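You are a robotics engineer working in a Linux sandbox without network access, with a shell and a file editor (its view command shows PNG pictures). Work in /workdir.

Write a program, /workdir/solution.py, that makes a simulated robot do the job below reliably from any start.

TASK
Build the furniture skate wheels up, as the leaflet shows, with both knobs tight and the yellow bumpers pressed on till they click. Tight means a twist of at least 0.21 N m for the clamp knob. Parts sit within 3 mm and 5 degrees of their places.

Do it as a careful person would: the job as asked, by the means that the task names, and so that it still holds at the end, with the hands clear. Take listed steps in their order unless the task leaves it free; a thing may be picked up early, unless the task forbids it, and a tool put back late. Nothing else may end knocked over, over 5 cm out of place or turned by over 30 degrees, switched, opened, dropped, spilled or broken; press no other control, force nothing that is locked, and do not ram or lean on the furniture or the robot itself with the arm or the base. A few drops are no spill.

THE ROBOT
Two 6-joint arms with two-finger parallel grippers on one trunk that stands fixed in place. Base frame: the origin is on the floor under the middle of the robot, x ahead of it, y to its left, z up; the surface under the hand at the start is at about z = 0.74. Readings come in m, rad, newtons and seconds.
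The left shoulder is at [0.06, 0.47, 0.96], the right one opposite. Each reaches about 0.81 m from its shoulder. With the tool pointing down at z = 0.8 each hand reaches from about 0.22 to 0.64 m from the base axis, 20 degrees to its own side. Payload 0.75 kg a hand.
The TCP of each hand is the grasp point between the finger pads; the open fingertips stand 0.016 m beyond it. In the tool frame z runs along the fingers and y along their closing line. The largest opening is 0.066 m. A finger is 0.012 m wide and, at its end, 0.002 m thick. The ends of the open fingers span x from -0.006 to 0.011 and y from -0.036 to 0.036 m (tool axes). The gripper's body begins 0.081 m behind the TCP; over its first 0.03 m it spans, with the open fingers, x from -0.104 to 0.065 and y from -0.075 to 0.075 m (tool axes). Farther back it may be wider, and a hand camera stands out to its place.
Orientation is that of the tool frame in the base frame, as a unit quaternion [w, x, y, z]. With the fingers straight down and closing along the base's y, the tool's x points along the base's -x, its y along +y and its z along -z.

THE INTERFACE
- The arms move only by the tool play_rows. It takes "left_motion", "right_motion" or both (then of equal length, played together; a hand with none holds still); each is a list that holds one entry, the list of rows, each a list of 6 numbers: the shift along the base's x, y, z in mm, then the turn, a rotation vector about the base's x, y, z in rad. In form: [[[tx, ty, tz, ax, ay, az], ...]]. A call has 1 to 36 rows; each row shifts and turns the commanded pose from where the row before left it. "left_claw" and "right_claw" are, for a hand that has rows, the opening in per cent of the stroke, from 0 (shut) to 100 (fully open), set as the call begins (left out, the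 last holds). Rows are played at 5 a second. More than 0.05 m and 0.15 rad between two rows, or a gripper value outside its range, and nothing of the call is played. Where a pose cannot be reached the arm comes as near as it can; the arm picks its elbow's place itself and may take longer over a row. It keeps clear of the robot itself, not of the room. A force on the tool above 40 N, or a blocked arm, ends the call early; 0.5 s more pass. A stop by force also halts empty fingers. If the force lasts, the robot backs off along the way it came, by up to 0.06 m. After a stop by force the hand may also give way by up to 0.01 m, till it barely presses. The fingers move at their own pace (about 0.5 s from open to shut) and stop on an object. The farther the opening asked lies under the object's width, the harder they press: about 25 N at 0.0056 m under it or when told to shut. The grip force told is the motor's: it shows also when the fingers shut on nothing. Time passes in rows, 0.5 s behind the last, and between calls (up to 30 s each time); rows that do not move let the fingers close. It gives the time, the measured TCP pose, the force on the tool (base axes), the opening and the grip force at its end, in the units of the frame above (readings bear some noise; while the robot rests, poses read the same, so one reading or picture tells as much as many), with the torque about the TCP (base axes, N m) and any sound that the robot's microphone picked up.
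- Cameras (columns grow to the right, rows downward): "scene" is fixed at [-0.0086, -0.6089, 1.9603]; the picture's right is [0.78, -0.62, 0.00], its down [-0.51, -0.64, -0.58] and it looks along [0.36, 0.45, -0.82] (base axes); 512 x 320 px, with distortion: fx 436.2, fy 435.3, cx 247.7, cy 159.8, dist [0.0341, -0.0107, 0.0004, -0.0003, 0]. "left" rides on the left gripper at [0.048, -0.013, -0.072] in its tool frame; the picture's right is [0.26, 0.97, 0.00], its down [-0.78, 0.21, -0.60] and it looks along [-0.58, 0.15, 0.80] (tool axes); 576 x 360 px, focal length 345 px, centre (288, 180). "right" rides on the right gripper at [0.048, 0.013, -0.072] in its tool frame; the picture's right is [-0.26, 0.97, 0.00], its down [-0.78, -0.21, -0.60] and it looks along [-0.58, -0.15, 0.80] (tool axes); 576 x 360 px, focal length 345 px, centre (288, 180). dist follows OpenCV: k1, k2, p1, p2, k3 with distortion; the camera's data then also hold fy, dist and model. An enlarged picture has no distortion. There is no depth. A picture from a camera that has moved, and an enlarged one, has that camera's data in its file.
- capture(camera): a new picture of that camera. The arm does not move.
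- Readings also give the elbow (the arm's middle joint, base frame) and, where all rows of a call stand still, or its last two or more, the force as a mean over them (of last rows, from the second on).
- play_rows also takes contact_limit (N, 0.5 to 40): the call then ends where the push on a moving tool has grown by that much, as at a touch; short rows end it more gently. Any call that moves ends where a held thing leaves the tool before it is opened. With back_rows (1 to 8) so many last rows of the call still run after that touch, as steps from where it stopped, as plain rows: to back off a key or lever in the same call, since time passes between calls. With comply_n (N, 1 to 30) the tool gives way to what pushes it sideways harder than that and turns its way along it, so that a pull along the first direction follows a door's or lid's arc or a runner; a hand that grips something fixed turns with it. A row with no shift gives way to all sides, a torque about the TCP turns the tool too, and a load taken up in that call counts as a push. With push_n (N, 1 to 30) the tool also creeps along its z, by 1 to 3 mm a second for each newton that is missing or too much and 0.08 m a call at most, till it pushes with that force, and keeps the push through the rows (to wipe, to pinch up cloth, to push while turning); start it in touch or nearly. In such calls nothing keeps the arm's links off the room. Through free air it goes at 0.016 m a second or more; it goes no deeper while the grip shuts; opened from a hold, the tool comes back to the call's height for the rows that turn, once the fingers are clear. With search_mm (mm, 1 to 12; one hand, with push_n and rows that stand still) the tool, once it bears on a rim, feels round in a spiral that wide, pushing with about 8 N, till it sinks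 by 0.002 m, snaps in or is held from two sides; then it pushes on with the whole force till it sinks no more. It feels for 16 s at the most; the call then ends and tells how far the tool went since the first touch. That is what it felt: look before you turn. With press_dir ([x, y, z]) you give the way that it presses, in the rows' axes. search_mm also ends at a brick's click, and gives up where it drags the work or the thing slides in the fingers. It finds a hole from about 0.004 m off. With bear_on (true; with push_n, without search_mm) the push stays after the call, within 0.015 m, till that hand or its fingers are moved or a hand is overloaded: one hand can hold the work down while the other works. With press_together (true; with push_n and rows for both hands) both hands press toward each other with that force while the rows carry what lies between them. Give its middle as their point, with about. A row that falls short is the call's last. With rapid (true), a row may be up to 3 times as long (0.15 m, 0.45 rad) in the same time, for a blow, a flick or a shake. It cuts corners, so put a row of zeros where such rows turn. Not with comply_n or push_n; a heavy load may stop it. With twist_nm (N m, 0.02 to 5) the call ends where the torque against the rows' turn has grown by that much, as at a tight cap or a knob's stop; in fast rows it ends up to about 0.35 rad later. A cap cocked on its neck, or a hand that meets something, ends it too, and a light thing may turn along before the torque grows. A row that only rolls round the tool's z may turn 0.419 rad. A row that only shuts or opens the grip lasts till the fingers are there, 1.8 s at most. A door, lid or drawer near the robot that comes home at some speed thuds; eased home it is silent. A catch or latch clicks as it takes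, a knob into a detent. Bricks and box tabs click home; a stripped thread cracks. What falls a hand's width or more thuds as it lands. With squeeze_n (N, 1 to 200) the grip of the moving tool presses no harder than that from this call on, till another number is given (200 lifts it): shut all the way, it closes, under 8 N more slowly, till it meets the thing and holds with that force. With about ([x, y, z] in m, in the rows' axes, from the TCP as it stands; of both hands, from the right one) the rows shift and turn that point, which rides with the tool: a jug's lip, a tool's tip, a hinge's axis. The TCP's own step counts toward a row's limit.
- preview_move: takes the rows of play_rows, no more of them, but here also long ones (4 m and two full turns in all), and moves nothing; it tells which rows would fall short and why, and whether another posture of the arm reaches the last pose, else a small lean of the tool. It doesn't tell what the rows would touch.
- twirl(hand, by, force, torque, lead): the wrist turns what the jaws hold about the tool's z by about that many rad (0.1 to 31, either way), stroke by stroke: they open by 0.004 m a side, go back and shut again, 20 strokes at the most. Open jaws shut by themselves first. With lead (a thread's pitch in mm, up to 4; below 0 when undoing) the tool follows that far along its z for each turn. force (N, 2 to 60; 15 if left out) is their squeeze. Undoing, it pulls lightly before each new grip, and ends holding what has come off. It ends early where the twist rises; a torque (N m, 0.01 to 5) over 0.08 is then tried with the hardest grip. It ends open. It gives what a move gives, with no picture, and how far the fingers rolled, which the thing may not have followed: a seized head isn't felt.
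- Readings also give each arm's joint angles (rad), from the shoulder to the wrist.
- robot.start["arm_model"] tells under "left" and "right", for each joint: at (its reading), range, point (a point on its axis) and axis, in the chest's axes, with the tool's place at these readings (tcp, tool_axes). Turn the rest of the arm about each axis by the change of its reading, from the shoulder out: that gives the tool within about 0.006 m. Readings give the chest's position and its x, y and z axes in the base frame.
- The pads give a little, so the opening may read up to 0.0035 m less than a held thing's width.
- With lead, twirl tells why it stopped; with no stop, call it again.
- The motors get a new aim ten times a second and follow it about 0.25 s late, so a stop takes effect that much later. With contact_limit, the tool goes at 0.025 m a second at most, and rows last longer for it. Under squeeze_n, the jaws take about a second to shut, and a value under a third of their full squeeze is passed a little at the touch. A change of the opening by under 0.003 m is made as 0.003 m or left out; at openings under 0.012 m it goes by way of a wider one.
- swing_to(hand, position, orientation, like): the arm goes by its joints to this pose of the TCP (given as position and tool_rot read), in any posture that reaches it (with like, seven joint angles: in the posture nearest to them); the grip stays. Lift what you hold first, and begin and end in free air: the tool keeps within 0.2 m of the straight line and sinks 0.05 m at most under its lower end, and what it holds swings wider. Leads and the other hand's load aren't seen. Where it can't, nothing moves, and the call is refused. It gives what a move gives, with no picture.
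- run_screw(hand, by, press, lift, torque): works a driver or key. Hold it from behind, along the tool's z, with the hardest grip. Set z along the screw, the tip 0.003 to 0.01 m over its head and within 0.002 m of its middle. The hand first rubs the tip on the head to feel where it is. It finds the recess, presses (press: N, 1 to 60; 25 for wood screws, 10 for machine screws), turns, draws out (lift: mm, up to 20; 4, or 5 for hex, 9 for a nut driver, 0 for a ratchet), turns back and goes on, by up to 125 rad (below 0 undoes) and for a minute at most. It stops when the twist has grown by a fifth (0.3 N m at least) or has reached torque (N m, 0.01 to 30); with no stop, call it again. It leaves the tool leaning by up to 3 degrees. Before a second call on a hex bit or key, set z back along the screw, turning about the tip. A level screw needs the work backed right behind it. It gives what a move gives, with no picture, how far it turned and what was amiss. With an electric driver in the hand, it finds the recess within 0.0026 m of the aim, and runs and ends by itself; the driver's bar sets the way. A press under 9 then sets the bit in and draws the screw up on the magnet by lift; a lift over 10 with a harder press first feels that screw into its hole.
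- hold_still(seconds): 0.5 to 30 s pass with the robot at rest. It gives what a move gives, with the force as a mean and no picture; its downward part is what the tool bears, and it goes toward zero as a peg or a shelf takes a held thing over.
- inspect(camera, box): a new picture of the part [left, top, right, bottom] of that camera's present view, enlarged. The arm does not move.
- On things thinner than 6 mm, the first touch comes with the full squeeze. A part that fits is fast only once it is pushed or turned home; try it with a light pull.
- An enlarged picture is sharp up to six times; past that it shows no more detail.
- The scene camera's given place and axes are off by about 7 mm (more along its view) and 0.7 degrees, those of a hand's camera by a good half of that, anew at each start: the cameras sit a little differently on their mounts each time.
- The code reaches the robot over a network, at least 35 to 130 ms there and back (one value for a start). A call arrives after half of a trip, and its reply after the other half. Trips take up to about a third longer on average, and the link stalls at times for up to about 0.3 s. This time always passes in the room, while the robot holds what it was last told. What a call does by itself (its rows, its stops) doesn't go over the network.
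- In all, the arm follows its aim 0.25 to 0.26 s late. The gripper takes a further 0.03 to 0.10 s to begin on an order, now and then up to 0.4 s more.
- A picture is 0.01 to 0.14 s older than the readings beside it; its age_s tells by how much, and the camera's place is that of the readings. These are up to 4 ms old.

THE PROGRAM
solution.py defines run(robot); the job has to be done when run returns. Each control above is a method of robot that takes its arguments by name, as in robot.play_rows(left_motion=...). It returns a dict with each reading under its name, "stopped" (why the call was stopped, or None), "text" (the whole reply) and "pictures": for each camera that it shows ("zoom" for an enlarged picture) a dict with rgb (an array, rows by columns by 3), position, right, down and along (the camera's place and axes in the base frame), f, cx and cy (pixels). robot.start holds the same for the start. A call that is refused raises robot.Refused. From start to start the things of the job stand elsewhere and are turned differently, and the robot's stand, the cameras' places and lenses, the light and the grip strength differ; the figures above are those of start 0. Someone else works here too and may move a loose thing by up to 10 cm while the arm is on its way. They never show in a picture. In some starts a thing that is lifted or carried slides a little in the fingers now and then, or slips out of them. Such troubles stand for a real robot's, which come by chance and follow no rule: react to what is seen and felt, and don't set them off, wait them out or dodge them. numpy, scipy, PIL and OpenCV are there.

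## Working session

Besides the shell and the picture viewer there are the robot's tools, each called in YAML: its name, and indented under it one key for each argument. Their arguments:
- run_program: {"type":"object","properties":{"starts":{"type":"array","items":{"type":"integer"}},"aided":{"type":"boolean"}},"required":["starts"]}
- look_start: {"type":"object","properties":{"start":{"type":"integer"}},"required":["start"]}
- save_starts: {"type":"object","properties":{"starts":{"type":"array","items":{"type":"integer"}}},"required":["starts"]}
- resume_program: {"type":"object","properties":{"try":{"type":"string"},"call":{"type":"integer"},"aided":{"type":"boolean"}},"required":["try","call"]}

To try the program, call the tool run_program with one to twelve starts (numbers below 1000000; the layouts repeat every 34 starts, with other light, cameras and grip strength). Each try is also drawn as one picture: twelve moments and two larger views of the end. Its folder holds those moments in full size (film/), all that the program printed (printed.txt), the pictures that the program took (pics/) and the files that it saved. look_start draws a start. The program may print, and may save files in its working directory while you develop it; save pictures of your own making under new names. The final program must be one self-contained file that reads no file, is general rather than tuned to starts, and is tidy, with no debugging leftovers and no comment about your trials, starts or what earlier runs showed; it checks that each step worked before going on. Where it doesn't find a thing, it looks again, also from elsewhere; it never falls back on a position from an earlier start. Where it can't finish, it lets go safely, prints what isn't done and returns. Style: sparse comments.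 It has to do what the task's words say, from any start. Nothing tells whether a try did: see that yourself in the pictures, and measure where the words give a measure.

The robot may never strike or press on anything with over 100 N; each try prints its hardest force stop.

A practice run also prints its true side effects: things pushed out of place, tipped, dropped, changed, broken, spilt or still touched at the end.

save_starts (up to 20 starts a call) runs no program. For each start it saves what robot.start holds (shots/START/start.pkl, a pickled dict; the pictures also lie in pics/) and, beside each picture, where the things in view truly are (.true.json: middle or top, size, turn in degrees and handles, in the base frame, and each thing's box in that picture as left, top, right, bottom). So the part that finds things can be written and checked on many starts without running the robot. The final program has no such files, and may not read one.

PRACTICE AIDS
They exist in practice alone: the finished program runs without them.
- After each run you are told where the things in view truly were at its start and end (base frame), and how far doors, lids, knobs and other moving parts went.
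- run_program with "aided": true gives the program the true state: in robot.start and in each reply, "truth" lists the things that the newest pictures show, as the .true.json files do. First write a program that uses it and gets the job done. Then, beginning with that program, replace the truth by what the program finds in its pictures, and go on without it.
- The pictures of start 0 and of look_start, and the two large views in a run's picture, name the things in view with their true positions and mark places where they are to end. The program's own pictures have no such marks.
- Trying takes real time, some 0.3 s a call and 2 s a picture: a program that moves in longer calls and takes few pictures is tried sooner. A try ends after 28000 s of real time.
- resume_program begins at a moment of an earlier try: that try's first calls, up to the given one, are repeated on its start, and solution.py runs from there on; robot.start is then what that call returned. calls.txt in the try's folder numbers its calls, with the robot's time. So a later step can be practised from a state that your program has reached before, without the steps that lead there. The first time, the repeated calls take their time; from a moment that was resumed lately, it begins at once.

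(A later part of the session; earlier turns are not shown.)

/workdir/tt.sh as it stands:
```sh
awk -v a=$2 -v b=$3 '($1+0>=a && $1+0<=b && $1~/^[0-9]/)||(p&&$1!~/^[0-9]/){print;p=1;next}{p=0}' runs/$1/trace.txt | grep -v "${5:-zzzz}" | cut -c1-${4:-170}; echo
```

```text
truly, at the end (base frame, m): castor middle [0.471, 0.016, 0.796], turned -90.0 degrees; castor middle [0.599, -0.154, 0.796], turned -90.0 degrees; castor middle [0.471, -0.154, 0.796], turned 90.0 degrees; keeper bar middle [0.536, 0.015, 0.784], turned 90.0 degrees; keeper bar middle [0.536, -0.154, 0.784], turned -90.0 degrees; corner bumper middle [0.448, 0.068, 0.785], turned -50.0 degrees; corner bumper middle [0.448, -0.206, 0.785], turned -135.0 degrees; clamp knob middle [0.535, 0.016, 0.803], turned 119.0 degrees; clamp knob middle [0.535, -0.154, 0.803], turned -68.0 degrees; orange t-shirt middle [0.521, -0.671, 0.772], its own corners (two of the hem, then the upper outer ends) [[0.436, -0.685, 0.742], [0.513, -0.667, 0.741], [0.569, -0.769, 0.741], [0.464, -0.597, 0.741]], the middle of its top edge [0.611, -0.699, 0.742], 20% lying open
truly, parts that move: castor wheel turns from 0 (shut) to 360 (open) degrees: 0 at the start, -0.7 to 0 on the way, -0.7 at the end; castor wheel turns from 0 (shut) to 360 (open) degrees: 0 at the start, 0 to 0 on the way, 0 at the end; castor wheel turns from 0 (shut) to 360 (open) degrees: 0 at the start, 0 to 0 on the way, 0 at the end; castor wheel turns from 0 (shut) to 360 (open) degrees: -0 at the start, -0.6 to -0 on the way, -0.6 at the end; castor wheel turns from 0 (shut) to 360 (open) degrees: 0 at the start, 0 to 0 on the way, -0 at the end; castor wheel turns from 0 (shut) to 360 (open) degrees: -0.7 at the start, -0.7 to -0.7 on the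 way, -0.7 at the end; castor wheel turns from 0 (shut) to 360 (open) degrees: -2 at the start, -2 to -2 on the way, -2 at the end; castor wheel turns from 0 (shut) to 360 (open) degrees: -1.9 at the start, -1.9 to -1.9 on the way, -1.9 at the end
The skate is built.
calls 800 pics 80 time 1248 cpu 40

start 77: the program ran to its end; ended at 1191 s after 670 calls; force stops 0; side effects: none; picture: runs/025_start77/film.png
truly, at the start (base frame, m): castor middle [0.512, 0.212, 0.775], turned -145.0 degrees; castor middle [0.63, 0.215, 0.775], turned -90.0 degrees; castor middle [0.52, -0.255, 0.775], turned -90.0 degrees; castor middle [0.704, -0.348, 0.772], turned -20.0 degrees; keeper bar middle [0.624, 0.315, 0.76], turned 167.0 degrees; keeper bar middle [0.604, -0.271, 0.76], turned 156.0 degrees; corner bumper middle [0.43, 0.205, 0.764], turned 90.0 degrees; corner bumper middle [0.361, 0.342, 0.75], turned -135.0 degrees; corner bumper middle [0.43, -0.245, 0.764], turned 90.0 degrees; corner bumper middle [0.354, -0.321, 0.75], turned -123.0 degrees; clamp knob middle [0.62, 0.397, 0.767], turned -158.0 degrees; clamp knob middle [0.533, -0.434, 0.767], turned 87.0 degrees; castor wheel middle [0.512, 0.212, 0.788], turned to -0.0 degrees (shut 0.0, open 360.0); skate deck middle [0.535, -0.02, 0.777], turned -90.0 degrees; skate job board middle [0.535, -0.02, 0.752], turned -90.0 degrees; castor wheel middle [0.63, 0.215, 0.788], turned to -0.0 degrees (shut 0.0, open 360.0)
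truly, at the end (base frame, m): castor middle [0.47, 0.066, 0.796], turned 90.0 degrees; castor middle [0.598, 0.067, 0.796], turned -90.0 degrees; castor middle [0.598, -0.103, 0.796], turned -90.0 degrees; castor middle [0.47, -0.103, 0.796], turned 90.0 degrees; keeper bar middle [0.535, 0.066, 0.784], turned -90.0 degrees; keeper bar middle [0.534, -0.104, 0.784], turned 90.0 degrees; corner bumper middle [0.621, 0.118, 0.785], turned 106.0 degrees; corner bumper middle [0.447, 0.118, 0.785], turned -160.0 degrees; corner bumper middle [0.621, -0.156, 0.785], turned 89.0 degrees; corner bumper middle [0.447, -0.156, 0.785], turned -112.0 degrees; clamp knob middle [0.534, 0.066, 0.803], turned 117.0 degrees; clamp knob middle [0.534, -0.104, 0.803], turned 66.0 degrees; orange t-shirt middle [0.521, -0.621, 0.772], its own corners (two of the hem, then the upper outer ends) [[0.436, -0.635, 0.742], [0.513, -0.617, 0.741], [0.569, -0.719, 0.741], [0.464, -0.547, 0.741]], the middle of its top edge [0.611, -0.649, 0.742], 20% lying open; towel middle [0.522, 0.636, 0.761], its own corners [[0.486, 0.609, 0.743], [0.572, 0.531, 0.743], [0.551, 0.792, 0.745], [0.388, 0.637, 0.744]], 30% lying open
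truly, parts that move: castor wheel turns from 0 (shut) to 360 (open) degrees: -0 at the start, -0.7 to -0 on the way, -0.7 at the end; castor wheel turns from 0 (shut) to 360 (open) degrees: -0 at the start, -0 to 0.4 on the way, 0.4 at the end; castor wheel turns from 0 (shut) to 360 (open) degrees: -0 at the start, -0 to -0 on the way, -0 at the end; castor wheel turns from 0 (shut) to 360 (open) degrees: -6.8 at the start, -6.8 to -6.8 on the way, -6.8 at the end; castor wheel turns from 0 (shut) to 360 (open) degrees: -0.8 at the start, -0.8 to -0.8 on the way, -0.8 at the end; castor wheel turns from 0 (shut) to 360 (open) degrees: -0.5 at the start, -0.5 to -0.5 on the way, -0.5 at the end; castor wheel turns from 0 (shut) to 360 (open) degrees: -2 at the start, -2 to -2 on the way, -2 at the end; castor wheel turns from 0 (shut) to 360 (open) degrees: -2 at the start, -2.6 to -0.5 on the way, -0.5 at the end
keeper bar: stopped in row 4 (right hand): the held thing left the tool; the commanded pose is now the measured one
clamp knob: the fingers did not close on it
The skate is built.
calls 671 pics 80 time 1191 cpu 49

start 79: the program ran to its end; ended at 2381 s after 1351 calls; force stops 0; side effects: none; picture: runs/025_start79/film.png
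truly, at the start (base frame, m): castor middle [0.57, 0.265, 0.775], turned -90.0 degrees; castor middle [0.723, 0.3, 0.775], turned 66.0 degrees; castor middle [0.57, -0.205, 0.775], turned -90.0 degrees; castor middle [0.736, -0.252, 0.775], turned 162.0 degrees; keeper bar middle [0.658, 0.479, 0.758], turned 177.0 degrees; keeper bar middle [0.637, -0.295, 0.76], turned 99.0 degrees; corner bumper middle [0.493, 0.273, 0.764], turned 47.0 degrees; corner bumper middle [0.503, 0.36, 0.764], turned -14.0 degrees; corner bumper middle [0.48, -0.195, 0.764], turned 90.0 degrees; corner bumper middle [0.457, -0.304, 0.764], turned 180.0 degrees; clamp knob middle [0.555, 0.446, 0.767], turned -4.0 degrees; clamp knob middle [0.672, -0.445, 0.755], turned 14.0 degrees; castor wheel middle [0.57, -0.205, 0.788], turned to -0.0 degrees (shut 0.0, open 360.0); castor wheel middle [0.57, 0.265, 0.788], turned to -0.0 degrees (shut 0.0, open 360.0); skate deck middle [0.585, 0.03, 0.777], turned -90.0 degrees; skate job board middle [0.585, 0.03, 0.752], turned -90.0 degrees
truly, at the end (base frame, m): castor middle [0.649, 0.114, 0.796], turned -89.0 degrees; castor middle [0.521, 0.114, 0.796], turned 90.0 degrees; castor middle [0.649, -0.056, 0.796], turned -90.0 degrees; castor middle [0.521, -0.055, 0.796], turned 90.0 degrees; keeper bar middle [0.586, 0.114, 0.784], turned 89.0 degrees; keeper bar middle [0.585, -0.056, 0.784], turned 89.0 degrees; corner bumper middle [0.672, 0.166, 0.785], turned 77.0 degrees; corner bumper middle [0.498, 0.166, 0.785], turned -43.0 degrees; corner bumper middle [0.498, -0.108, 0.785], turned 101.0 degrees; corner bumper middle [0.672, -0.108, 0.785], turned 124.0 degrees; clamp knob middle [0.585, -0.056, 0.803], turned -119.0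 degrees; clamp knob middle [0.585, 0.114, 0.803], turned -54.0 degrees; orange t-shirt middle [0.571, -0.57, 0.772], its own corners (two of the hem, then the upper outer ends) [[0.486, -0.585, 0.742], [0.563, -0.567, 0.741], [0.619, -0.669, 0.741], [0.514, -0.497, 0.741]], the middle of its top edge [0.661, -0.598, 0.742], 20% lying open; towel middle [0.572, 0.686, 0.761], its own corners [[0.536, 0.659, 0.743], [0.621, 0.581, 0.743], [0.6, 0.843, 0.745], [0.438, 0.687, 0.744]], 30% lying open
truly, parts that move: castor wheel turns from 0 (shut) to 360 (open) degrees: -0 at the start, -0 to -0 on the way, -0 at the end; castor wheel turns from 0 (shut) to 360 (open) degrees: -0 at the start, -0 to -0 on the way, 0 at the end; castor wheel turns from 0 (shut) to 360 (open) degrees: 0 at the start, -2.1 to 0 on the way, -2.1 at the end; castor wheel turns from 0 (shut) to 360 (open) degrees: -0 at the start, -0.3 to -0 on the way, -0.3 at the end; castor wheel turns from 0 (shut) to 360 (open) degrees: -1.2 at the start, -1.2 to -1.2 on the way, -1.2 at the end; castor wheel turns from 0 (shut) to 360 (open) degrees: -0.9 at the start, -0.9 to -0.9 on the way, -0.9 at the end; castor wheel turns from 0 (shut) to 360 (open) degrees: -18.2 at the start, -18.2 to -18.2 on the way, -18.2 at the end; castor wheel turns from 0 (shut) to 360 (open) degrees: -18.3 at the start, -18.3 to -18.3 on the way, -18.3 at the end
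The skate is built.
calls 1352 pics 251 time 2381 cpu 159

start 80: the program ran to its end; ended at 1348 s after 768 calls; force stops 1, the hardest at 40 N; side effects: none; picture: runs/025_start80/film.png
truly, at the start (base frame, m): castor middle [0.52, 0.165, 0.775], turned -90.0 degrees; castor middle [0.634, 0.326, 0.775], turned 171.0 degrees; castor middle [0.514, -0.317, 0.775], turned -173.0 degrees; castor middle [0.595, -0.373, 0.775], turned -172.0 degrees; keeper bar middle [0.701, 0.212, 0.755], turned 8.0 degrees; keeper bar middle [0.645, -0.513, 0.759], turned -58.0 degrees; corner bumper middle [0.43, 0.155, 0.764], turned 90.0 degrees; corner bumper middle [0.357, 0.202, 0.75], turned 97.0 degrees; corner bumper middle [0.423, -0.312, 0.764], turned 132.0 degrees; corner bumper middle [0.452, -0.391, 0.764], turned -175.0 degrees; clamp knob middle [0.61, 0.187, 0.767], turned 12.0 degrees; clamp knob middle [0.678, -0.427, 0.767], turned -47.0 degrees; castor wheel middle [0.52, 0.165, 0.788], turned to -0.0 degrees (shut 0.0, open 360.0); skate deck middle [0.535, -0.07, 0.777], turned -90.0 degrees; skate job board middle [0.535, -0.07, 0.752], turned -90.0 degrees; castor wheel middle [0.514, -0.317, 0.788], turned to -0.0 degrees (shut 0.0, open 360.0)
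truly, at the end (base frame, m): castor middle [0.6, 0.015, 0.796], turned -90.0 degrees; castor middle [0.472, 0.016, 0.796], turned 90.0 degrees; castor middle [0.6, -0.154, 0.796], turned -90.0 degrees; castor middle [0.472, -0.154, 0.796], turned -90.0 degrees; keeper bar middle [0.536, 0.016, 0.784], turned 89.0 degrees; keeper bar middle [0.537, -0.153, 0.784], turned -91.0 degrees; corner bumper middle [0.623, 0.068, 0.785], turned 135.0 degrees; corner bumper middle [0.449, 0.068, 0.785], turned 137.0 degrees; corner bumper middle [0.449, -0.206, 0.785], turned 148.0 degrees; corner bumper middle [0.623, -0.206, 0.785], turned -161.0 degrees; clamp knob middle [0.536, 0.016, 0.803], turned -57.0 degrees; clamp knob middle [0.536, -0.154, 0.803], turned -67.0 degrees; towel middle [0.522, 0.586, 0.761], its own corners [[0.486, 0.559, 0.743], [0.571, 0.481, 0.743], [0.55, 0.743, 0.745], [0.388, 0.587, 0.744]], 30% lying open; orange t-shirt middle [0.521, -0.67, 0.772], its own corners (two of the hem, then the upper outer ends) [[0.436, -0.685, 0.742], [0.513, -0.667, 0.741], [0.569, -0.769, 0.741], [0.464, -0.597, 0.741]], the middle of its top edge [0.611, -0.698, 0.742], 20% lying open
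truly, parts that move: castor wheel turns from 0 (shut) to 360 (open) degrees: -0 at the start, -0 to -0 on the way, 0 at the end; castor wheel turns from 0 (shut) to 360 (open) degrees: -0 at the start, -0 to -0 on the way, -0 at the end; castor wheel turns from 0 (shut) to 360 (open) degrees: -0 at the start, -0 to -0 on the way, 0 at the end; castor wheel turns from 0 (shut) to 360 (open) degrees: 0 at the start, 0 to 0 on the way, 0 at the end; castor wheel turns from 0 (shut) to 360 (open) degrees: 0.6 at the start, 0.6 to 0.6 on the way, 0.6 at the end; castor wheel turns from 0 (shut) to 360 (open) degrees: 0.7 at the start, 0.7 to 0.7 on the way, 0.7 at the end; castor wheel turns from 0 (shut) to 360 (open) degrees: 0.7 at the start, 0.7 to 0.7 on the way, 0.7 at the end; castor wheel turns from 0 (shut) to 360 (open) degrees: 0.7 at the start, 0.7 to 0.7 on the way, 0.7 at the end
keeper bar: no way was found to bring it there
keeper bar: no way was found to bring it there
keeper bar: no way was found to bring it there
keeper bar: no way was found to bring it there
keeper bar: no way was found to bring it there
The skate is built.
calls 769 pics 103 time 1348 cpu 60

start 81: the program ran to its end; ended at 1111 s after 654 calls; force stops 0; side effects: none; picture: runs/025_start81/film.png
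truly, at the start (base frame, m): castor middle [0.52, 0.215, 0.775], turned -90.0 degrees; castor middle [0.63, 0.215, 0.775], turned -90.0 degrees; castor middle [0.52, -0.255, 0.775], turned -90.0 degrees; castor middle [0.63, -0.255, 0.775], turned -90.0 degrees; keeper bar middle [0.697, 0.31, 0.758], turned 130.0 degrees; keeper bar middle [0.613, -0.342, 0.76], turned 73.0 degrees; corner bumper middle [0.43, 0.205, 0.764], turned 90.0 degrees; corner bumper middle [0.34, 0.227, 0.75], turned 140.0 degrees; corner bumper middle [0.402, -0.255, 0.764], turned -84.0 degrees; corner bumper middle [0.347, -0.335, 0.75], turned 19.0 degrees; clamp knob middle [0.523, 0.315, 0.767], turned 71.0 degrees; clamp knob middle [0.515, -0.37, 0.767], turned -102.0 degrees; castor wheel middle [0.52, 0.215, 0.788], turned to -0.0 degrees (shut 0.0, open 360.0); castor wheel middle [0.52, -0.255, 0.788], turned to -0.0 degrees (shut 0.0, open 360.0); skate deck middle [0.535, -0.02, 0.777], turned -90.0 degrees; skate job board middle [0.535, -0.02, 0.752], turned -90.0 degrees
truly, at the end (base frame, m): castor middle [0.47, 0.067, 0.796], turned -90.0 degrees; castor middle [0.598, 0.066, 0.796], turned -91.0 degrees; castor middle [0.47, -0.104, 0.796], turned -90.0 degrees; castor middle [0.598, -0.104, 0.796], turned -90.0 degrees; keeper bar middle [0.534, 0.066, 0.784], turned 89.0 degrees; keeper bar middle [0.535, -0.103, 0.784], turned 90.0 degrees; corner bumper middle [0.621, 0.118, 0.785], turned 106.0 degrees; corner bumper middle [0.447, 0.118, 0.785], turned 126.0 degrees; corner bumper middle [0.621, -0.156, 0.785], turned -99.0 degrees; corner bumper middle [0.447, -0.156, 0.785], turned 33.0 degrees; clamp knob middle [0.534, 0.066, 0.803], turned -14.0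 degrees; clamp knob middle [0.534, -0.104, 0.803], turned -126.0 degrees; orange t-shirt middle [0.521, -0.621, 0.772], its own corners (two of the hem, then the upper outer ends) [[0.436, -0.635, 0.742], [0.513, -0.617, 0.741], [0.569, -0.719, 0.741], [0.464, -0.547, 0.741]], the middle of its top edge [0.611, -0.649, 0.742], 20% lying open; towel middle [0.522, 0.636, 0.761], its own corners [[0.486, 0.609, 0.743], [0.572, 0.531, 0.743], [0.551, 0.792, 0.745], [0.388, 0.637, 0.744]], 30% lying open
truly, parts that move: castor wheel turns from 0 (shut) to 360 (open) degrees: -0 at the start, -0.8 to -0 on the way, -0.8 at the end; castor wheel turns from 0 (shut) to 360 (open) degrees: -0 at the start, -0 to -0 on the way, 0 at the end; castor wheel turns from 0 (shut) to 360 (open) degrees: -0 at the start, -0 to -0 on the way, -0 at the end; castor wheel turns from 0 (shut) to 360 (open) degrees: -0 at the start, -0.3 to -0 on the way, -0.3 at the end; castor wheel turns from 0 (shut) to 360 (open) degrees: -0.9 at the start, -0.9 to -0.9 on the way, -0.9 at the end; castor wheel turns from 0 (shut) to 360 (open) degrees: -0.9 at the start, -0.9 to -0.9 on the way, -0.9 at the end; castor wheel turns from 0 (shut) to 360 (open) degrees: -2.5 at the start, -2.5 to -2.5 on the way, -2.5 at the end; castor wheel turns from 0 (shut) to 360 (open) degrees: -2 at the start, -2.7 to -1.3 on the way, -1.3 at the end
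The skate is built.
calls 655 pics 74 time 1111 cpu 40

start 82: the program ran to its end; ended at 1133 s after 639 calls; force stops 0; side effects: none; picture: runs/025_start82/film.png
truly, at the start (base frame, m): castor middle [0.52, 0.265, 0.775], turned -90.0 degrees; castor middle [0.582, 0.359, 0.775], turned -83.0 degrees; castor middle [0.685, -0.307, 0.775], turned -30.0 degrees; castor middle [0.549, -0.373, 0.775], turned 7.0 degrees; keeper bar middle [0.651, 0.365, 0.76], turned 3.0 degrees; keeper bar middle [0.58, -0.241, 0.76], turned -179.0 degrees; corner bumper middle [0.369, 0.271, 0.758], turned -9.0 degrees; corner bumper middle [0.381, 0.332, 0.764], turned -135.0 degrees; corner bumper middle [0.356, -0.188, 0.75], turned 142.0 degrees; corner bumper middle [0.383, -0.271, 0.764], turned 115.0 degrees; clamp knob middle [0.565, 0.446, 0.767], turned 153.0 degrees; clamp knob middle [0.62, -0.455, 0.755], turned -176.0 degrees; castor wheel middle [0.52, 0.265, 0.788], turned to 0.0 degrees (shut 0.0, open 360.0); skate deck middle [0.535, 0.03, 0.777], turned -90.0 degrees; skate job board middle [0.535, 0.03, 0.752], turned -90.0 degrees; castor wheel middle [0.582, 0.359, 0.788], turned to -0.0 degrees (shut 0.0, open 360.0)
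truly, at the end (base frame, m): castor middle [0.471, 0.114, 0.796], turned -90.0 degrees; castor middle [0.598, 0.114, 0.796], turned -90.0 degrees; castor middle [0.471, -0.055, 0.796], turned 90.0 degrees; castor middle [0.598, -0.056, 0.796], turned 90.0 degrees; keeper bar middle [0.535, 0.114, 0.784], turned 89.0 degrees; keeper bar middle [0.535, -0.056, 0.784], turned 90.0 degrees; corner bumper middle [0.448, 0.166, 0.785], turned 53.0 degrees; corner bumper middle [0.622, 0.166, 0.785], turned -121.0 degrees; corner bumper middle [0.447, -0.108, 0.785], turned 112.0 degrees; corner bumper middle [0.621, -0.108, 0.785], turned 99.0 degrees; clamp knob middle [0.534, 0.114, 0.803], turned 61.0 degrees; clamp knob middle [0.534, -0.056, 0.803], turned -75.0 degrees; orange t-shirt middle [0.521, -0.571, 0.772], its own corners (two of the hem, then the upper outer ends) [[0.436, -0.585, 0.742], [0.513, -0.567, 0.741], [0.569, -0.669, 0.741], [0.464, -0.497, 0.741]], the middle of its top edge [0.611, -0.599, 0.742], 20% lying open
truly, parts that move: castor wheel turns from 0 (shut) to 360 (open) degrees: 0 at the start, 0 to 0 on the way, -0 at the end; castor wheel turns from 0 (shut) to 360 (open) degrees: -0 at the start, -0 to -0 on the way, 0 at the end; castor wheel turns from 0 (shut) to 360 (open) degrees: 0 at the start, 0 to 0 on the way, 0 at the end; castor wheel turns from 0 (shut) to 360 (open) degrees: -0 at the start, -0.1 to -0 on the way, -0.1 at the end; castor wheel turns from 0 (shut) to 360 (open) degrees: -0.7 at the start, -0.7 to -0.7 on the way, -0.7 at the end; castor wheel turns from 0 (shut) to 360 (open) degrees: -0.7 at the start, -0.7 to -0.7 on the way, -0.7 at the end; castor wheel turns from 0 (shut) to 360 (open) degrees: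 13.7 at the start, 1.3 to 13.8 on the way, 1.3 at the end; castor wheel turns from 0 (shut) to 360 (open) degrees: 13.2 at the start, 13.2 to 13.2 on the way, 13.2 at the end
The skate is built.
calls 640 pics 78 time 1133 cpu 53

start 85: the program ran to its end; ended at 620 s after 272 calls; force stops 0; side effects: none; picture: runs/025_start85/film.png
truly, at the start (base frame, m): castor middle [0.52, 0.165, 0.775], turned -90.0 degrees; castor middle [0.706, 0.205, 0.771], turned -17.0 degrees; castor middle [0.52, -0.305, 0.775], turned -90.0 degrees; castor middle [0.656, -0.457, 0.775], turned 85.0 degrees; keeper bar middle [0.554, 0.236, 0.76], turned -87.0 degrees; keeper bar middle [0.537, -0.465, 0.76], turned 2.0 degrees; corner bumper middle [0.498, 0.363, 0.764], turned -75.0 degrees; corner bumper middle [0.403, 0.22, 0.764], turned 173.0 degrees; corner bumper middle [0.359, -0.292, 0.75], turned -52.0 degrees; corner bumper middle [0.48, -0.384, 0.764], turned -147.0 degrees; clamp knob middle [0.632, 0.318, 0.767], turned 134.0 degrees; clamp knob middle [0.593, -0.333, 0.767], turned -23.0 degrees; castor wheel middle [0.52, 0.165, 0.788], turned to -0.0 degrees (shut 0.0, open 360.0); skate deck middle [0.535, -0.07, 0.777], turned -90.0 degrees; skate job board middle [0.535, -0.07, 0.752], turned -90.0 degrees; castor wheel middle [0.52, -0.305, 0.788], turned to -0.0 degrees (shut 0.0, open 360.0)
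truly, at the end (base frame, m): castor middle [0.599, 0.015, 0.796], turned -90.0 degrees; castor middle [0.727, 0.177, 0.769], turned -27.0 degrees; castor middle [0.599, -0.155, 0.796], turned -90.0 degrees; castor middle [0.471, -0.154, 0.796], turned 90.0 degrees; keeper bar middle [0.554, 0.236, 0.76], turned -87.0 degrees; keeper bar middle [0.537, -0.465, 0.76], turned 2.0 degrees; corner bumper middle [0.403, 0.22, 0.764], turned 173.0 degrees; corner bumper middle [0.359, -0.292, 0.75], turned -52.0 degrees; corner bumper middle [0.48, -0.384, 0.764], turned -147.0 degrees; clamp knob middle [0.632, 0.318, 0.767], turned 134.0 degrees; clamp knob middle [0.593, -0.333, 0.767], turned -23.0 degrees; towel middle [0.522, 0.586, 0.761], its own corners [[0.486, 0.559, 0.743], [0.572, 0.481, 0.743], [0.551, 0.742, 0.745], [0.388, 0.587, 0.744]], 30% lying open; orange t-shirt middle [0.521, -0.671, 0.772], its own corners (two of the hem, then the upper outer ends) [[0.436, -0.685, 0.742], [0.513, -0.667, 0.741], [0.569, -0.769, 0.741], [0.464, -0.597, 0.741]], the middle of its top edge [0.611, -0.699, 0.742], 20% lying open
truly, parts that move: castor wheel turns from 0 (shut) to 360 (open) degrees: -0 at the start, -0 to -0 on the way, 0 at the end; castor wheel turns from 0 (shut) to 360 (open) degrees: -0 at the start, -0 to -0 on the way, -0 at the end; castor wheel turns from 0 (shut) to 360 (open) degrees: 0 at the start, 0 to 0 on the way, 0 at the end; castor wheel turns from 0 (shut) to 360 (open) degrees: -2.2 at the start, -2.2 to -1.9 on the way, -1.9 at the end; castor wheel turns from 0 (shut) to 360 (open) degrees: -0 at the start, -6.6 to -0 on the way, -6.6 at the end; castor wheel turns from 0 (shut) to 360 (open) degrees: -0.8 at the start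, -0.8 to -0.8 on the way, -0.8 at the end; castor wheel turns from 0 (shut) to 360 (open) degrees: -0.9 at the start, -0.9 to -0.9 on the way, -0.9 at the end; castor wheel turns from 0 (shut) to 360 (open) degrees: -1.5 at the start, -1.5 to -1.5 on the way, -1.5 at the end
castor: no way was found to bring it there
castor: no way was found to bring it there
castor: no way was found to bring it there
castor: no way was found to bring it there
Stopped: a castor could not be fitted.
Not fitted: 1 x castor, 2 x keeper bar, 2 x clamp knob, 4 x bumper.
calls 273 pics 80 time 620 cpu 112

start 87: the program ran to its end; ended at 1104 s after 665 calls; force stops 0; side effects: none; picture: runs/025_start87/film.png
truly, at the start (base frame, m): castor middle [0.518, 0.235, 0.775], turned 32.0 degrees; castor middle [0.685, 0.287, 0.775], turned 112.0 degrees; castor middle [0.641, -0.458, 0.775], turned 173.0 degrees; castor middle [0.571, -0.268, 0.775], turned 133.0 degrees; keeper bar middle [0.609, 0.309, 0.76], turned 170.0 degrees; keeper bar middle [0.537, -0.472, 0.756], turned 113.0 degrees; corner bumper middle [0.409, 0.204, 0.764], turned 32.0 degrees; corner bumper middle [0.452, 0.366, 0.764], turned -48.0 degrees; corner bumper middle [0.453, -0.248, 0.764], turned 79.0 degrees; corner bumper middle [0.33, -0.298, 0.75], turned -59.0 degrees; clamp knob middle [0.541, 0.394, 0.767], turned 113.0 degrees; clamp knob middle [0.642, -0.368, 0.767], turned -93.0 degrees; castor wheel middle [0.518, 0.235, 0.788], turned to -0.0 degrees (shut 0.0, open 360.0); skate deck middle [0.535, -0.02, 0.777], turned -90.0 degrees; skate job board middle [0.535, -0.02, 0.752], turned -90.0 degrees; castor wheel middle [0.571, -0.268, 0.788], turned to -0.0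 degrees (shut 0.0, open 360.0)
truly, at the end (base frame, m): castor middle [0.471, 0.066, 0.796], turned -90.0 degrees; castor middle [0.599, 0.066, 0.796], turned 90.0 degrees; castor middle [0.599, -0.104, 0.796], turned -90.0 degrees; castor middle [0.471, -0.103, 0.796], turned -90.0 degrees; keeper bar middle [0.535, 0.067, 0.784], turned -90.0 degrees; keeper bar middle [0.535, -0.104, 0.784], turned -91.0 degrees; corner bumper middle [0.622, 0.118, 0.785], turned 49.0 degrees; corner bumper middle [0.448, 0.118, 0.785], turned -77.0 degrees; corner bumper middle [0.621, -0.156, 0.785], turned 76.0 degrees; corner bumper middle [0.447, -0.156, 0.785], turned -60.0 degrees; clamp knob middle [0.535, 0.066, 0.803], turned 23.0 degrees; clamp knob middle [0.534, -0.104, 0.803], turned -115.0 degrees; orange t-shirt middle [0.521, -0.621, 0.772], its own corners (two of the hem, then the upper outer ends) [[0.436, -0.635, 0.742], [0.513, -0.617, 0.741], [0.569, -0.719, 0.741], [0.464, -0.547, 0.741]], the middle of its top edge [0.611, -0.649, 0.742], 20% lying open; towel middle [0.522, 0.636, 0.761], its own corners [[0.486, 0.609, 0.743], [0.572, 0.531, 0.743], [0.551, 0.792, 0.745], [0.388, 0.637, 0.744]], 30% lying open
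truly, parts that move: castor wheel turns from 0 (shut) to 360 (open) degrees: -0 at the start, -0 to 0.1 on the way, 0.1 at the end; castor wheel turns from 0 (shut) to 360 (open) degrees: -0 at the start, -0 to -0 on the way, -0 at the end; castor wheel turns from 0 (shut) to 360 (open) degrees: 0 at the start, 0 to 0 on the way, 0 at the end; castor wheel turns from 0 (shut) to 360 (open) degrees: 0 at the start, 0 to 0 on the way, 0 at the end; castor wheel turns from 0 (shut) to 360 (open) degrees: -0.4 at the start, -0.4 to -0.4 on the way, -0.4 at the end; castor wheel turns from 0 (shut) to 360 (open) degrees: -0.4 at the start, -0.4 to -0.4 on the way, -0.4 at the end; castor wheel turns from 0 (shut) to 360 (open) degrees: 19.2 at the start, 19.2 to 19.2 on the way, 19.2 at the end; castor wheel turns from 0 (shut) to 360 (open) degrees: 19.2 at the start, 19.2 to 19.2 on the way, 19.2 at the end
The skate is built.
calls 666 pics 70 time 1104 cpu 36

start 98: the program ran to its end; ended at 1510 s after 973 calls; force stops 0; side effects: none; picture: runs/025_start98/film.png
truly, at the start (base frame, m): castor middle [0.57, 0.265, 0.775], turned -90.0 degrees; castor middle [0.736, 0.315, 0.775], turned 92.0 degrees; castor middle [0.57, -0.205, 0.775], turned -90.0 degrees; castor middle [0.725, -0.288, 0.775], turned -80.0 degrees; keeper bar middle [0.723, 0.419, 0.76], turned -158.0 degrees; keeper bar middle [0.615, -0.295, 0.76], turned -90.0 degrees; corner bumper middle [0.492, 0.272, 0.764], turned 63.0 degrees; corner bumper middle [0.509, 0.379, 0.764], turned -179.0 degrees; corner bumper middle [0.419, -0.185, 0.758], turned 114.0 degrees; corner bumper middle [0.41, -0.284, 0.75], turned 156.0 degrees; clamp knob middle [0.6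, 0.468, 0.767], turned -132.0 degrees; clamp knob middle [0.678, -0.36, 0.767], turned -146.0 degrees; castor wheel middle [0.57, 0.265, 0.788], turned to 0.0 degrees (shut 0.0, open 360.0); skate deck middle [0.585, 0.03, 0.777], turned -90.0 degrees; castor wheel middle [0.57, -0.205, 0.788], turned to 0.0 degrees (shut 0.0, open 360.0); skate job board middle [0.585, 0.03, 0.752], turned -90.0 degrees
truly, at the end (base frame, m): castor middle [0.648, 0.114, 0.796], turned -90.0 degrees; castor middle [0.521, 0.115, 0.796], turned 90.0 degrees; castor middle [0.648, -0.056, 0.796], turned -90.0 degrees; castor middle [0.521, -0.055, 0.796], turned -90.0 degrees; keeper bar middle [0.586, 0.115, 0.784], turned -91.0 degrees; keeper bar middle [0.586, -0.055, 0.784], turned -91.0 degrees; corner bumper middle [0.672, 0.167, 0.785], turned 106.0 degrees; corner bumper middle [0.498, 0.167, 0.785], turned 151.0 degrees; corner bumper middle [0.498, -0.107, 0.785], turned 46.0 degrees; corner bumper middle [0.672, -0.107, 0.785], turned -141.0 degrees; clamp knob middle [0.585, 0.115, 0.803], turned 134.0 degrees; clamp knob middle [0.585, -0.055, 0.803], turned -159.0 degrees; orange t-shirt middle [0.571, -0.571, 0.772], its own corners (two of the hem, then the upper outer ends) [[0.486, -0.585, 0.742], [0.563, -0.567, 0.741], [0.619, -0.669, 0.741], [0.514, -0.497, 0.741]], the middle of its top edge [0.661, -0.599, 0.742], 20% lying open; towel middle [0.572, 0.686, 0.761], its own corners [[0.536, 0.659, 0.743], [0.622, 0.581, 0.743], [0.601, 0.842, 0.745], [0.438, 0.687, 0.744]], 30% lying open
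truly, parts that move: castor wheel turns from 0 (shut) to 360 (open) degrees: 0 at the start, 0 to 0 on the way, -0 at the end; castor wheel turns from 0 (shut) to 360 (open) degrees: 0 at the start, 0 to 0 on the way, 0 at the end; castor wheel turns from 0 (shut) to 360 (open) degrees: 0 at the start, 0 to 0.7 on the way, 0.7 at the end; castor wheel turns from 0 (shut) to 360 (open) degrees: 0 at the start, 0 to 0 on the way, 0 at the end; castor wheel turns from 0 (shut) to 360 (open) degrees: -1.5 at the start, -1.5 to -1.5 on the way, -1.5 at the end; castor wheel turns from 0 (shut) to 360 (open) degrees: -1 at the start, -1 to -1 on the way, -1 at the end; castor wheel turns from 0 (shut) to 360 (open) degrees: -16 at the start, -16.1 to 3.1 on the way, 3.1 at the end; castor wheel turns from 0 (shut) to 360 (open) degrees: -15.4 at the start, -15.4 to -15.4 on the way, -15.4 at the end
The skate is built.
calls 974 pics 89 time 1510 cpu 45
```

```bash
cd /workdir; grep -vE "look |step|part off" runs/025_start85/trace.txt | grep -E "castor|shoved|eased|gone" | tail -60 | cut -c1-190
```

```text
 79 132.2   refit castor sc 0.95 n 162 shown 1.00 at [-64.0 -84.5 0.1] yaw 0 lean 0.3 x [-0.8 0.3 0.1 0.1 -0.3 0.0]
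 79 132.2 PLAN castor [64.0 85.0 0.0] left cost 1.9 from [-15.1 235.0 -20.6]  lean 35 q [-42  39  93  49  31 102] -> lean 40 q [-43  62  45  18  38 123]
 82 139.1   refit castor sc 0.98 n 202 shown 1.00 at [-14.9 235.3 -19.7] yaw -0 lean 0.3 x [0.2 0.4 0.8 -0.2 0.1 -0.1]
 84 141.8   eased miss [-0.5 -0.8 -0.7 0.0 0.1 -0.3] F [-6.2, 6.5, 4.7] M [0.15, 0.07, 0.18] w 66.0 tq 0.12
 88 147.1   held castor sc 0.89 n 205 shown 1.00 at [63.3 81.2 36.6] yaw -0 lean 4.0 x [1.1 -0.1 -0.5 -4.5 -0.4 -0.2]
 91 150.6   held castor sc 0.86 n 197 shown 1.00 at [64.4 87.9 18.7] yaw 0 lean 0.5 x [0.0 0.1 0.0 0.5 0.0 0.1]
100 159.7   refit castor sc 0.94 n 181 shown 1.00 at [63.7 84.6 0.9] yaw 0 lean 0.1 x [-0.3 0.9 0.9 -0.1 -0.1 0.1]
100 159.7 PLAN castor [-64.0 85.0 0.0] left cost 8.9 from [163.5 275.8 -22.8]  lean 35 q [-22  64  42  -2  40  -4] -> lean 50 q [-35  49  76 -67  44 105]
102 167.2   refit castor sc 0.69 n 104 shown 1.00 at [164.9 274.0 -23.0] yaw 75 lean 15.6 x [1.0 -2.1 -0.1 1.0 -0.6 1.4]
102 167.2   found castor sc 0.79 n 118 shown 1.00 at [165.6 274.2 -23.7] yaw 74 lean 20.2 x [1.5 -0.3 -0.9 0.8 -0.8 -0.7]
castor: it lies otherwise than it seemed
103 169.9 PLAN castor [-64.0 85.0 0.0] left cost 10.1 from [165.6 274.2 -23.7] STAGE [-100.0 220.0 -21.0] lean 40 q [-22  62  49   3  30  -9] -> lean 60 q [ -60   58   69   54   88 -127]
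105 173.3   refit castor sc 0.77 n 122 shown 1.00 at [165.8 274.3 -23.4] yaw 76 lean 19.7 x [-0.1 0.3 0.4 0.1 -0.5 1.0]
108 178.0   eased miss [0.7 0.8 1.6 -0.2 -0.4 0.1] F [-16.4, 7.3, 4.3] M [-0.01, 0.13, 0.03] w 48.6 tq 0.04
112 184.3   held castor sc 0.64 n 92 shown 1.00 at [-108.4 211.2 29.3] yaw 142 lean 28.6 x [-1.6 1.9 0.1 2.1 0.3 1.3]
castor: the left arm did not get where it was sent
124 202.5   held castor sc 0.59 n 77 shown 1.00 at [150.5 295.3 4.0] yaw 75 lean 50.0 x [-1.0 -0.2 0.1 -0.7 -0.6 0.1]
132 212.1   refit castor sc 0.67 n 118 shown 1.00 at [166.7 274.7 -24.1] yaw 76 lean 19.3 x [-2.3 -0.3 1.3 0.5 4.3 -0.3]
132 212.1   found castor sc 0.72 n 125 shown 1.00 at [166.5 274.6 -23.9] yaw 76 lean 19.3 x [1.9 -0.3 -1.0 0.8 -1.7 0.7]
132 212.1 PLAN castor [-64.0 85.0 0.0] left cost 7.7 from [166.5 274.6 -23.9]  lean 36 q [-23  65  43   3  38 170] -> lean 55 q [-34  49  79 -76  45 -66]
134 219.7   refit castor sc 0.97 n 209 shown 1.00 at [165.9 274.9 -23.8] yaw 75 lean 16.6 x [-2.1 0.7 0.6 -1.0 -2.7 -0.8]
137 223.3   eased miss [-1.1 0.3 -0.2 -0.0 0.6 -0.2] F [-9.2, 4.2, 3.8] M [0.04, 0.25, 0.06] w 49.3 tq 0.07
castor: stopped in row 7 (left hand): the held thing left the tool; the commanded pose is now the measured one
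143 231.2   found castor sc 0.73 n 42 shown 1.00 at [164.1 262.6 7.3] yaw 64 lean 95.0 x [0.6 0.4 0.5 -1.3 -1.6 4.6]
149 245.6 STUDY castor 3 rank 0.96 n 389 at [187.4 246.5 -27.9] yaw 63 lean 11.0 afloat -0.2 []
castor: no way was found to bring it there
153 263.3   found castor sc 0.93 n 110 shown 1.00 at [187.4 246.8 -26.1] yaw 63 lean 10.6 x [0.5 -0.0 0.7 2.8 -1.3 17.5]
160 278.5 STUDY castor 3 rank 0.97 n 381 at [187.4 246.5 -27.7] yaw 63 lean 10.8 afloat 0.1 []
castor: no way was found to bring it there
164 296.5   found castor sc 0.92 n 112 shown 1.00 at [187.3 246.7 -26.0] yaw 63 lean 10.6 x [0.3 -0.3 0.8 3.2 -1.4 17.5]
171 312.3 STUDY castor 3 rank 0.97 n 385 at [187.4 246.5 -27.9] yaw 63 lean 10.8 afloat -0.1 []
castor: no way was found to bring it there
175 330.5   found castor sc 0.62 n 73 shown 1.00 at [189.1 246.4 -34.5] yaw 62 lean 3.1 x [-5.0 1.0 0.5 -2.5 1.8 2.5]
182 346.1 STUDY castor 3 rank 0.97 n 388 at [187.4 246.5 -27.8] yaw 63 lean 10.8 afloat -0.1 []
castor: no way was found to bring it there
186 364.4   found castor sc 0.93 n 111 shown 1.00 at [187.2 246.7 -25.7] yaw 63 lean 10.7 x [0.5 -0.1 1.1 2.7 -1.2 17.2]
193 380.1 STUDY castor 3 rank 0.97 n 385 at [187.4 246.5 -27.9] yaw 63 lean 10.8 afloat -0.2 []
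castor: no way was found to bring it there
197 398.2   found castor sc 0.71 n 84 shown 1.00 at [189.0 246.3 -34.7] yaw 63 lean 3.8 x [-4.5 1.0 0.2 -2.8 2.5 3.0]
204 413.5 STUDY castor 3 rank 0.94 n 372 at [187.3 246.6 -27.8] yaw 63 lean 10.9 afloat -0.0 []
castor: no way was found to bring it there
208 431.6   found castor sc 0.87 n 104 shown 1.00 at [187.2 246.6 -26.0] yaw 63 lean 10.5 x [0.4 -0.1 0.8 2.8 -1.4 17.3]
215 446.6 STUDY castor 3 rank 0.95 n 375 at [187.3 246.5 -28.0] yaw 63 lean 11.0 afloat -0.3 []
castor: no way was found to bring it there
219 464.5   found castor sc 0.71 n 84 shown 1.00 at [189.0 246.1 -34.7] yaw 63 lean 3.8 x [-4.5 1.0 0.2 -2.8 2.5 2.7]
226 480.2 STUDY castor 3 rank 0.97 n 386 at [187.4 246.5 -27.9] yaw 63 lean 10.8 afloat -0.2 []
castor: no way was found to bring it there
230 498.5   found castor sc 0.93 n 112 shown 1.00 at [187.3 246.5 -26.4] yaw 63 lean 10.5 x [0.3 -0.2 0.4 2.7 -1.4 17.5]
237 513.8 STUDY castor 3 rank 0.97 n 384 at [187.3 246.5 -27.8] yaw 63 lean 10.9 afloat -0.1 []
castor: no way was found to bring it there
241 531.2   found castor sc 0.93 n 112 shown 1.00 at [187.3 246.5 -26.4] yaw 63 lean 10.5 x [0.6 -0.1 0.3 2.8 -1.4 17.5]
248 546.9 STUDY castor 3 rank 0.96 n 382 at [187.4 246.6 -28.1] yaw 63 lean 10.8 afloat -0.4 []
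castor: no way was found to bring it there
252 563.9   found castor sc 0.70 n 82 shown 1.00 at [189.0 246.2 -34.7] yaw 63 lean 3.9 x [-4.5 1.0 0.2 -2.9 2.6 2.8]
259 579.1 STUDY castor 3 rank 0.97 n 383 at [187.3 246.5 -27.7] yaw 63 lean 10.8 afloat 0.1 []
castor: no way was found to bring it there
263 595.9   found castor sc 0.73 n 86 shown 1.00 at [189.0 246.1 -34.6] yaw 63 lean 3.6 x [-4.6 0.8 0.4 -2.6 2.4 2.7]
270 611.3 STUDY castor 3 rank 0.96 n 378 at [187.4 246.5 -28.0] yaw 63 lean 10.8 afloat -0.3 []
Stopped: a castor could not be fitted.
Not fitted: 1 x castor, 2 x keeper bar, 2 x clamp knob, 4 x bumper.
```

View /workdir/runs/025_start85/film.png

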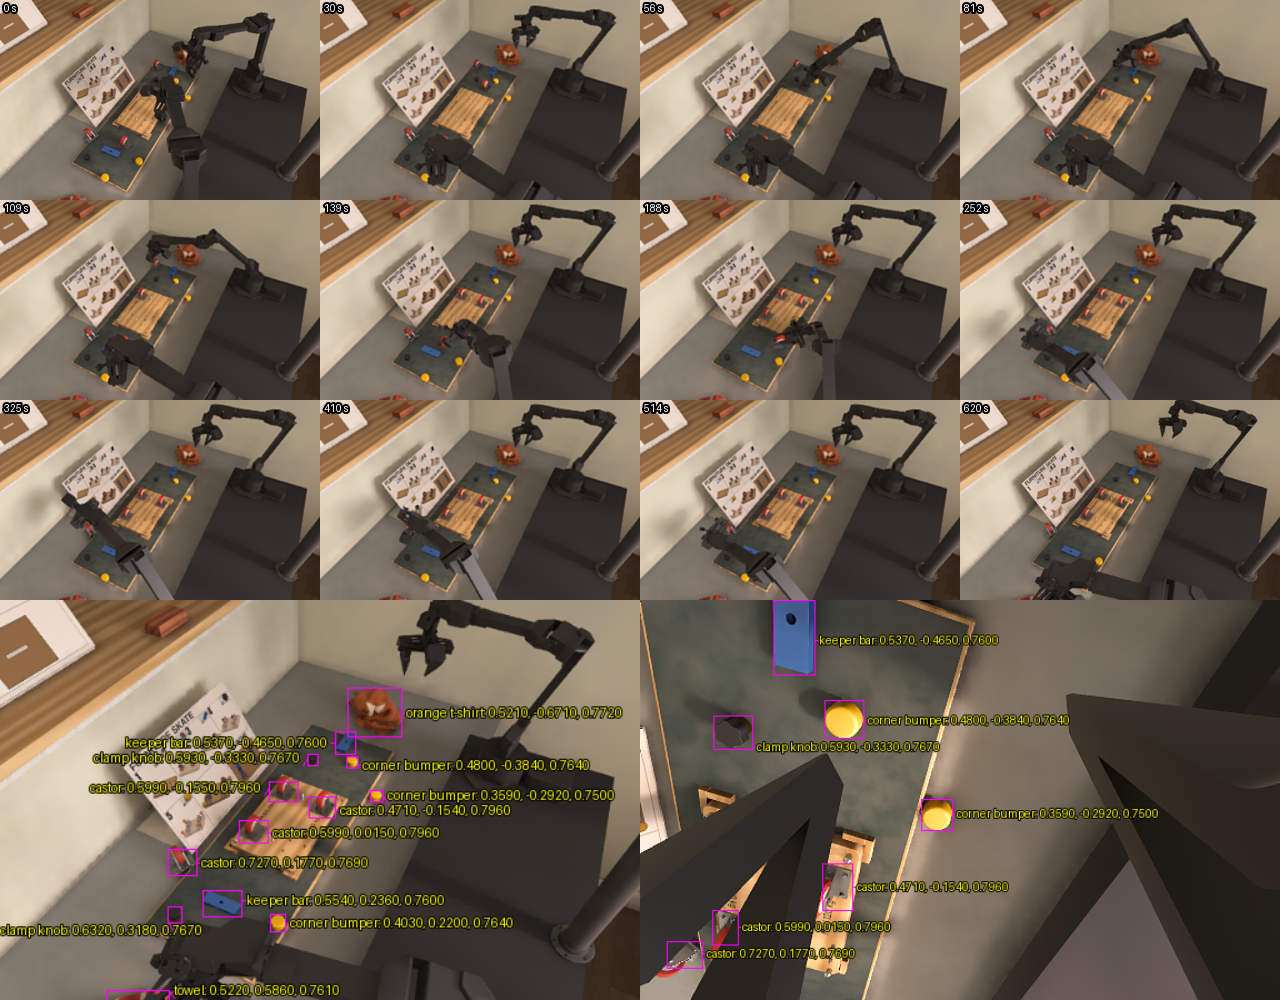

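```bash
cd /workdir && sh tt.sh 025_start85 100 143 200 | head -50; cat show.py | head -30; python3 show.py 025_start85 105 112 124 134
```

```text
100 159.7 look left share 0.78 n 327 x [0.1 0.0 -0.1 -0.1 0.2 0.0] sd [0.2 0.2 0.2 0.1 0.1 0.0]
100 159.7   refit castor sc 0.94 n 181 shown 1.00 at [63.7 84.6 0.9] yaw 0 lean 0.1 x [-0.3 0.9 0.9 -0.1 -0.1 0.1]
100 159.7 PLAN castor [-64.0 85.0 0.0] left cost 8.9 from [163.5 275.8 -22.8]  lean 35 q [-22  64  42  -2  40  -4] -> lean 50 q [-35  49  76 -67  44 105]
102 167.2 look left share 1.00 n 19 x [0.9 0.1 0.7 -0.0 -0.1 -0.0] sd [1.4 3.9 1.4 0.7 0.8 0.6]
102 167.2   refit castor sc 0.69 n 104 shown 1.00 at [164.9 274.0 -23.0] yaw 75 lean 15.6 x [1.0 -2.1 -0.1 1.0 -0.6 1.4]
102 167.2   found castor sc 0.79 n 118 shown 1.00 at [165.6 274.2 -23.7] yaw 74 lean 20.2 x [1.5 -0.3 -0.9 0.8 -0.8 -0.7]
castor: it lies otherwise than it seemed
103 169.9 PLAN castor [-64.0 85.0 0.0] left cost 10.1 from [165.6 274.2 -23.7] STAGE [-100.0 220.0 -21.0] lean 40 q [-22  62  49   3  30  -9] -> lean 60 q [ -60   58   69   54   88 -127]
105 173.3 look left share 1.00 n 19 x [0.9 0.1 0.7 -0.0 -0.1 -0.0] sd [1.4 3.9 1.2 0.6 0.8 0.6]
105 173.3   refit castor sc 0.77 n 122 shown 1.00 at [165.8 274.3 -23.4] yaw 76 lean 19.7 x [-0.1 0.3 0.4 0.1 -0.5 1.0]
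108 178.0   eased miss [0.7 0.8 1.6 -0.2 -0.4 0.1] F [-16.4, 7.3, 4.3] M [-0.01, 0.13, 0.03] w 48.6 tq 0.04
109 179.0   width 0.0273
112 184.3 look left share 0.97 n 79 x [1.1 -0.2 1.5 0.2 -0.6 -0.1] sd [1.0 2.8 1.0 0.3 0.2 0.3]
112 184.3   held castor sc 0.64 n 92 shown 1.00 at [-108.4 211.2 29.3] yaw 142 lean 28.6 x [-1.6 1.9 0.1 2.1 0.3 1.3]
114 !  ['left hand out of reach, approached as far as the arm can: row 2 (row 2: joint 2 at its end (1 is at the shoulder); short by 0.004 m and 0.017 rad)']
114 189.3   step [-2.9 5.7 -30.9] asked 27.9
115 !  ['left hand out of reach, approached as far as the arm can: row 2 (row 2: joint 2 at its end (1 is at the shoulder); short by 0.005 m and 0.017 rad)']
115 190.2   step [-0.8 2.8 -28.9] asked 25.9
116 !  ['left hand out of reach, approached as far as the arm can: row 2 (row 2: joint 2 at its end (1 is at the shoulder); short by 0.005 m and 0.017 rad)']
116 191.2   step [-0.4 2.2 -28.5] asked 25.5
117 !  ['left hand out of reach, approached as far as the arm can: row 2 (row 2: joint 2 at its end (1 is at the shoulder); short by 0.005 m and 0.0 rad)']
117 192.2   step [0.1 1.8 -28.5] asked 25.5
118 !  ['left hand out of reach, approached as far as the arm can: row 2 (row 2: joint 2 at its end (1 is at the shoulder); short by 0.004 m and 0.0 rad)']
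118 193.2   step [0.3 1.6 -28.3] asked 25.3
119 !  ['left hand out of reach, approached as far as the arm can: row 2 (row 2: joint 2 at its end (1 is at the shoulder); short by 0.005 m and 0.0 rad)']
119 194.2   step [0.6 1.4 -28.3] asked 25.3
120 !  ['left hand out of reach, approached as far as the arm can: row 2 (row 2: joint 2 at its end (1 is at the shoulder); short by 0.005 m and 0.0 rad)']
120 195.2   step [0.4 1.3 -28.1] asked 25.1
121 !  ['left hand out of reach, approached as far as the arm can: row 2 (row 2: joint 2 at its end (1 is at the shoulder); short by 0.005 m and 0.0 rad)']
castor: the left arm did not get where it was sent
124 202.5 look left share 0.00 n 0 x [0.0 0.0 0.0 0.0 0.0 0.0] sd [2.5 3.4 2.1 0.7 0.8 0.6]
124 202.5   held castor sc 0.59 n 77 shown 1.00 at [150.5 295.3 4.0] yaw 75 lean 50.0 x [-1.0 -0.2 0.1 -0.7 -0.6 0.1]
127 207.4   step [-1.1 0.4 -6.3] asked 4.2
128 208.3   step [-0.3 0.3 -2.6] asked 0.2
129 209.3   step [0.2 0.1 0.4] asked -2.6
132 212.1 look left share 0.58 n 22 x [0.4 0.1 0.3 -0.0 -0.1 -0.0] sd [1.3 3.2 1.1 0.4 0.7 0.5]
132 212.1   refit castor sc 0.67 n 118 shown 1.00 at [166.7 274.7 -24.1] yaw 76 lean 19.3 x [-2.3 -0.3 1.3 0.5 4.3 -0.3]
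132 212.1   found castor sc 0.72 n 125 shown 1.00 at [166.5 274.6 -23.9] yaw 76 lean 19.3 x [1.9 -0.3 -1.0 0.8 -1.7 0.7]
132 212.1   found clamp knob sc 0.48 n 24 shown 0.55 at [130.1 265.8 -6.7] yaw 85 lean 87.8 x [-12.6 0.9 -1.1 4.2 -0.2 -14.2]
132 212.1 PLAN castor [-64.0 85.0 0.0] left cost 7.7 from [166.5 274.6 -23.9]  lean 36 q [-23  65  43   3  38 170] -> lean 55 q [-34  49  79 -76  45 -66]
134 219.7 look left share 1.00 n 43 x [0.6 0.0 0.1 -0.0 -0.1 -0.0] sd [0.8 1.9 1.6 0.6 0.5 0.1]
134 219.7   refit castor sc 0.97 n 209 shown 1.00 at [165.9 274.9 -23.8] yaw 75 lean 16.6 x [-2.1 0.7 0.6 -1.0 -2.7 -0.8]
137 223.3   eased miss [-1.1 0.3 -0.2 -0.0 0.6 -0.2] F [-9.2, 4.2, 3.8] M [0.04, 0.25, 0.06] w 49.3 tq 0.07
138 224.2   width 0.0273
140 ! stopped in row 7 (left hand): the held thing left the tool; the comman []
castor: stopped in row 7 (left hand): the held thing left the tool; the commanded pose is now the measured one
143 231.2 look left share 0.82 n 207 x [-1.8 0.9 -0.0 -0.1 -0.2 -0.1] sd [1.1 1.2 1.1 0.3 0.2 0.1]
143 231.2   found castor sc 0.73 n 42 shown 1.00 at [164.1 262.6 7.3] yaw 64 lean 95.0 x [0.6 0.4 0.5 -1.3 -1.6 4.6]
143 231.2   found keeper bar sc 0.94 n 96 shown 1.00 at [18.1 306.6 -21.2] yaw -177 lean 1.6 x [-0.9 0.4 -0.0 1.6 0.4 18.2]
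143 231.2   found clamp knob sc 0.56 n 20 shown 1.00 at [169.6 246.2 -35.0] yaw 52 lean 0.1 x [-1.5 3.5 0.0 -0.0 -0.1 7.1]
import replay,cv2,sys,numpy as np
log=replay.load(sys.argv[1]); ids=[int(a) for a in sys.argv[2:]]; ims=[]
for i in ids:
    while not log[i][2]['pictures']: i+=1
    im=cv2.imread(list(log[i][2]['pictures'].values())[0]['file']); cv2.putText(im,str(i),(5,20),0,0.7,(0,255,0),2); ims.append(im)
n=3 if len(ims)>4 else 2
ims+=[ims[0]*0]*(-len(ims)%n)
cv2.imwrite('v/m.png',np.vstack([np.hstack(ims[i:i+n]) for i in range(0,len(ims),n)]))
```

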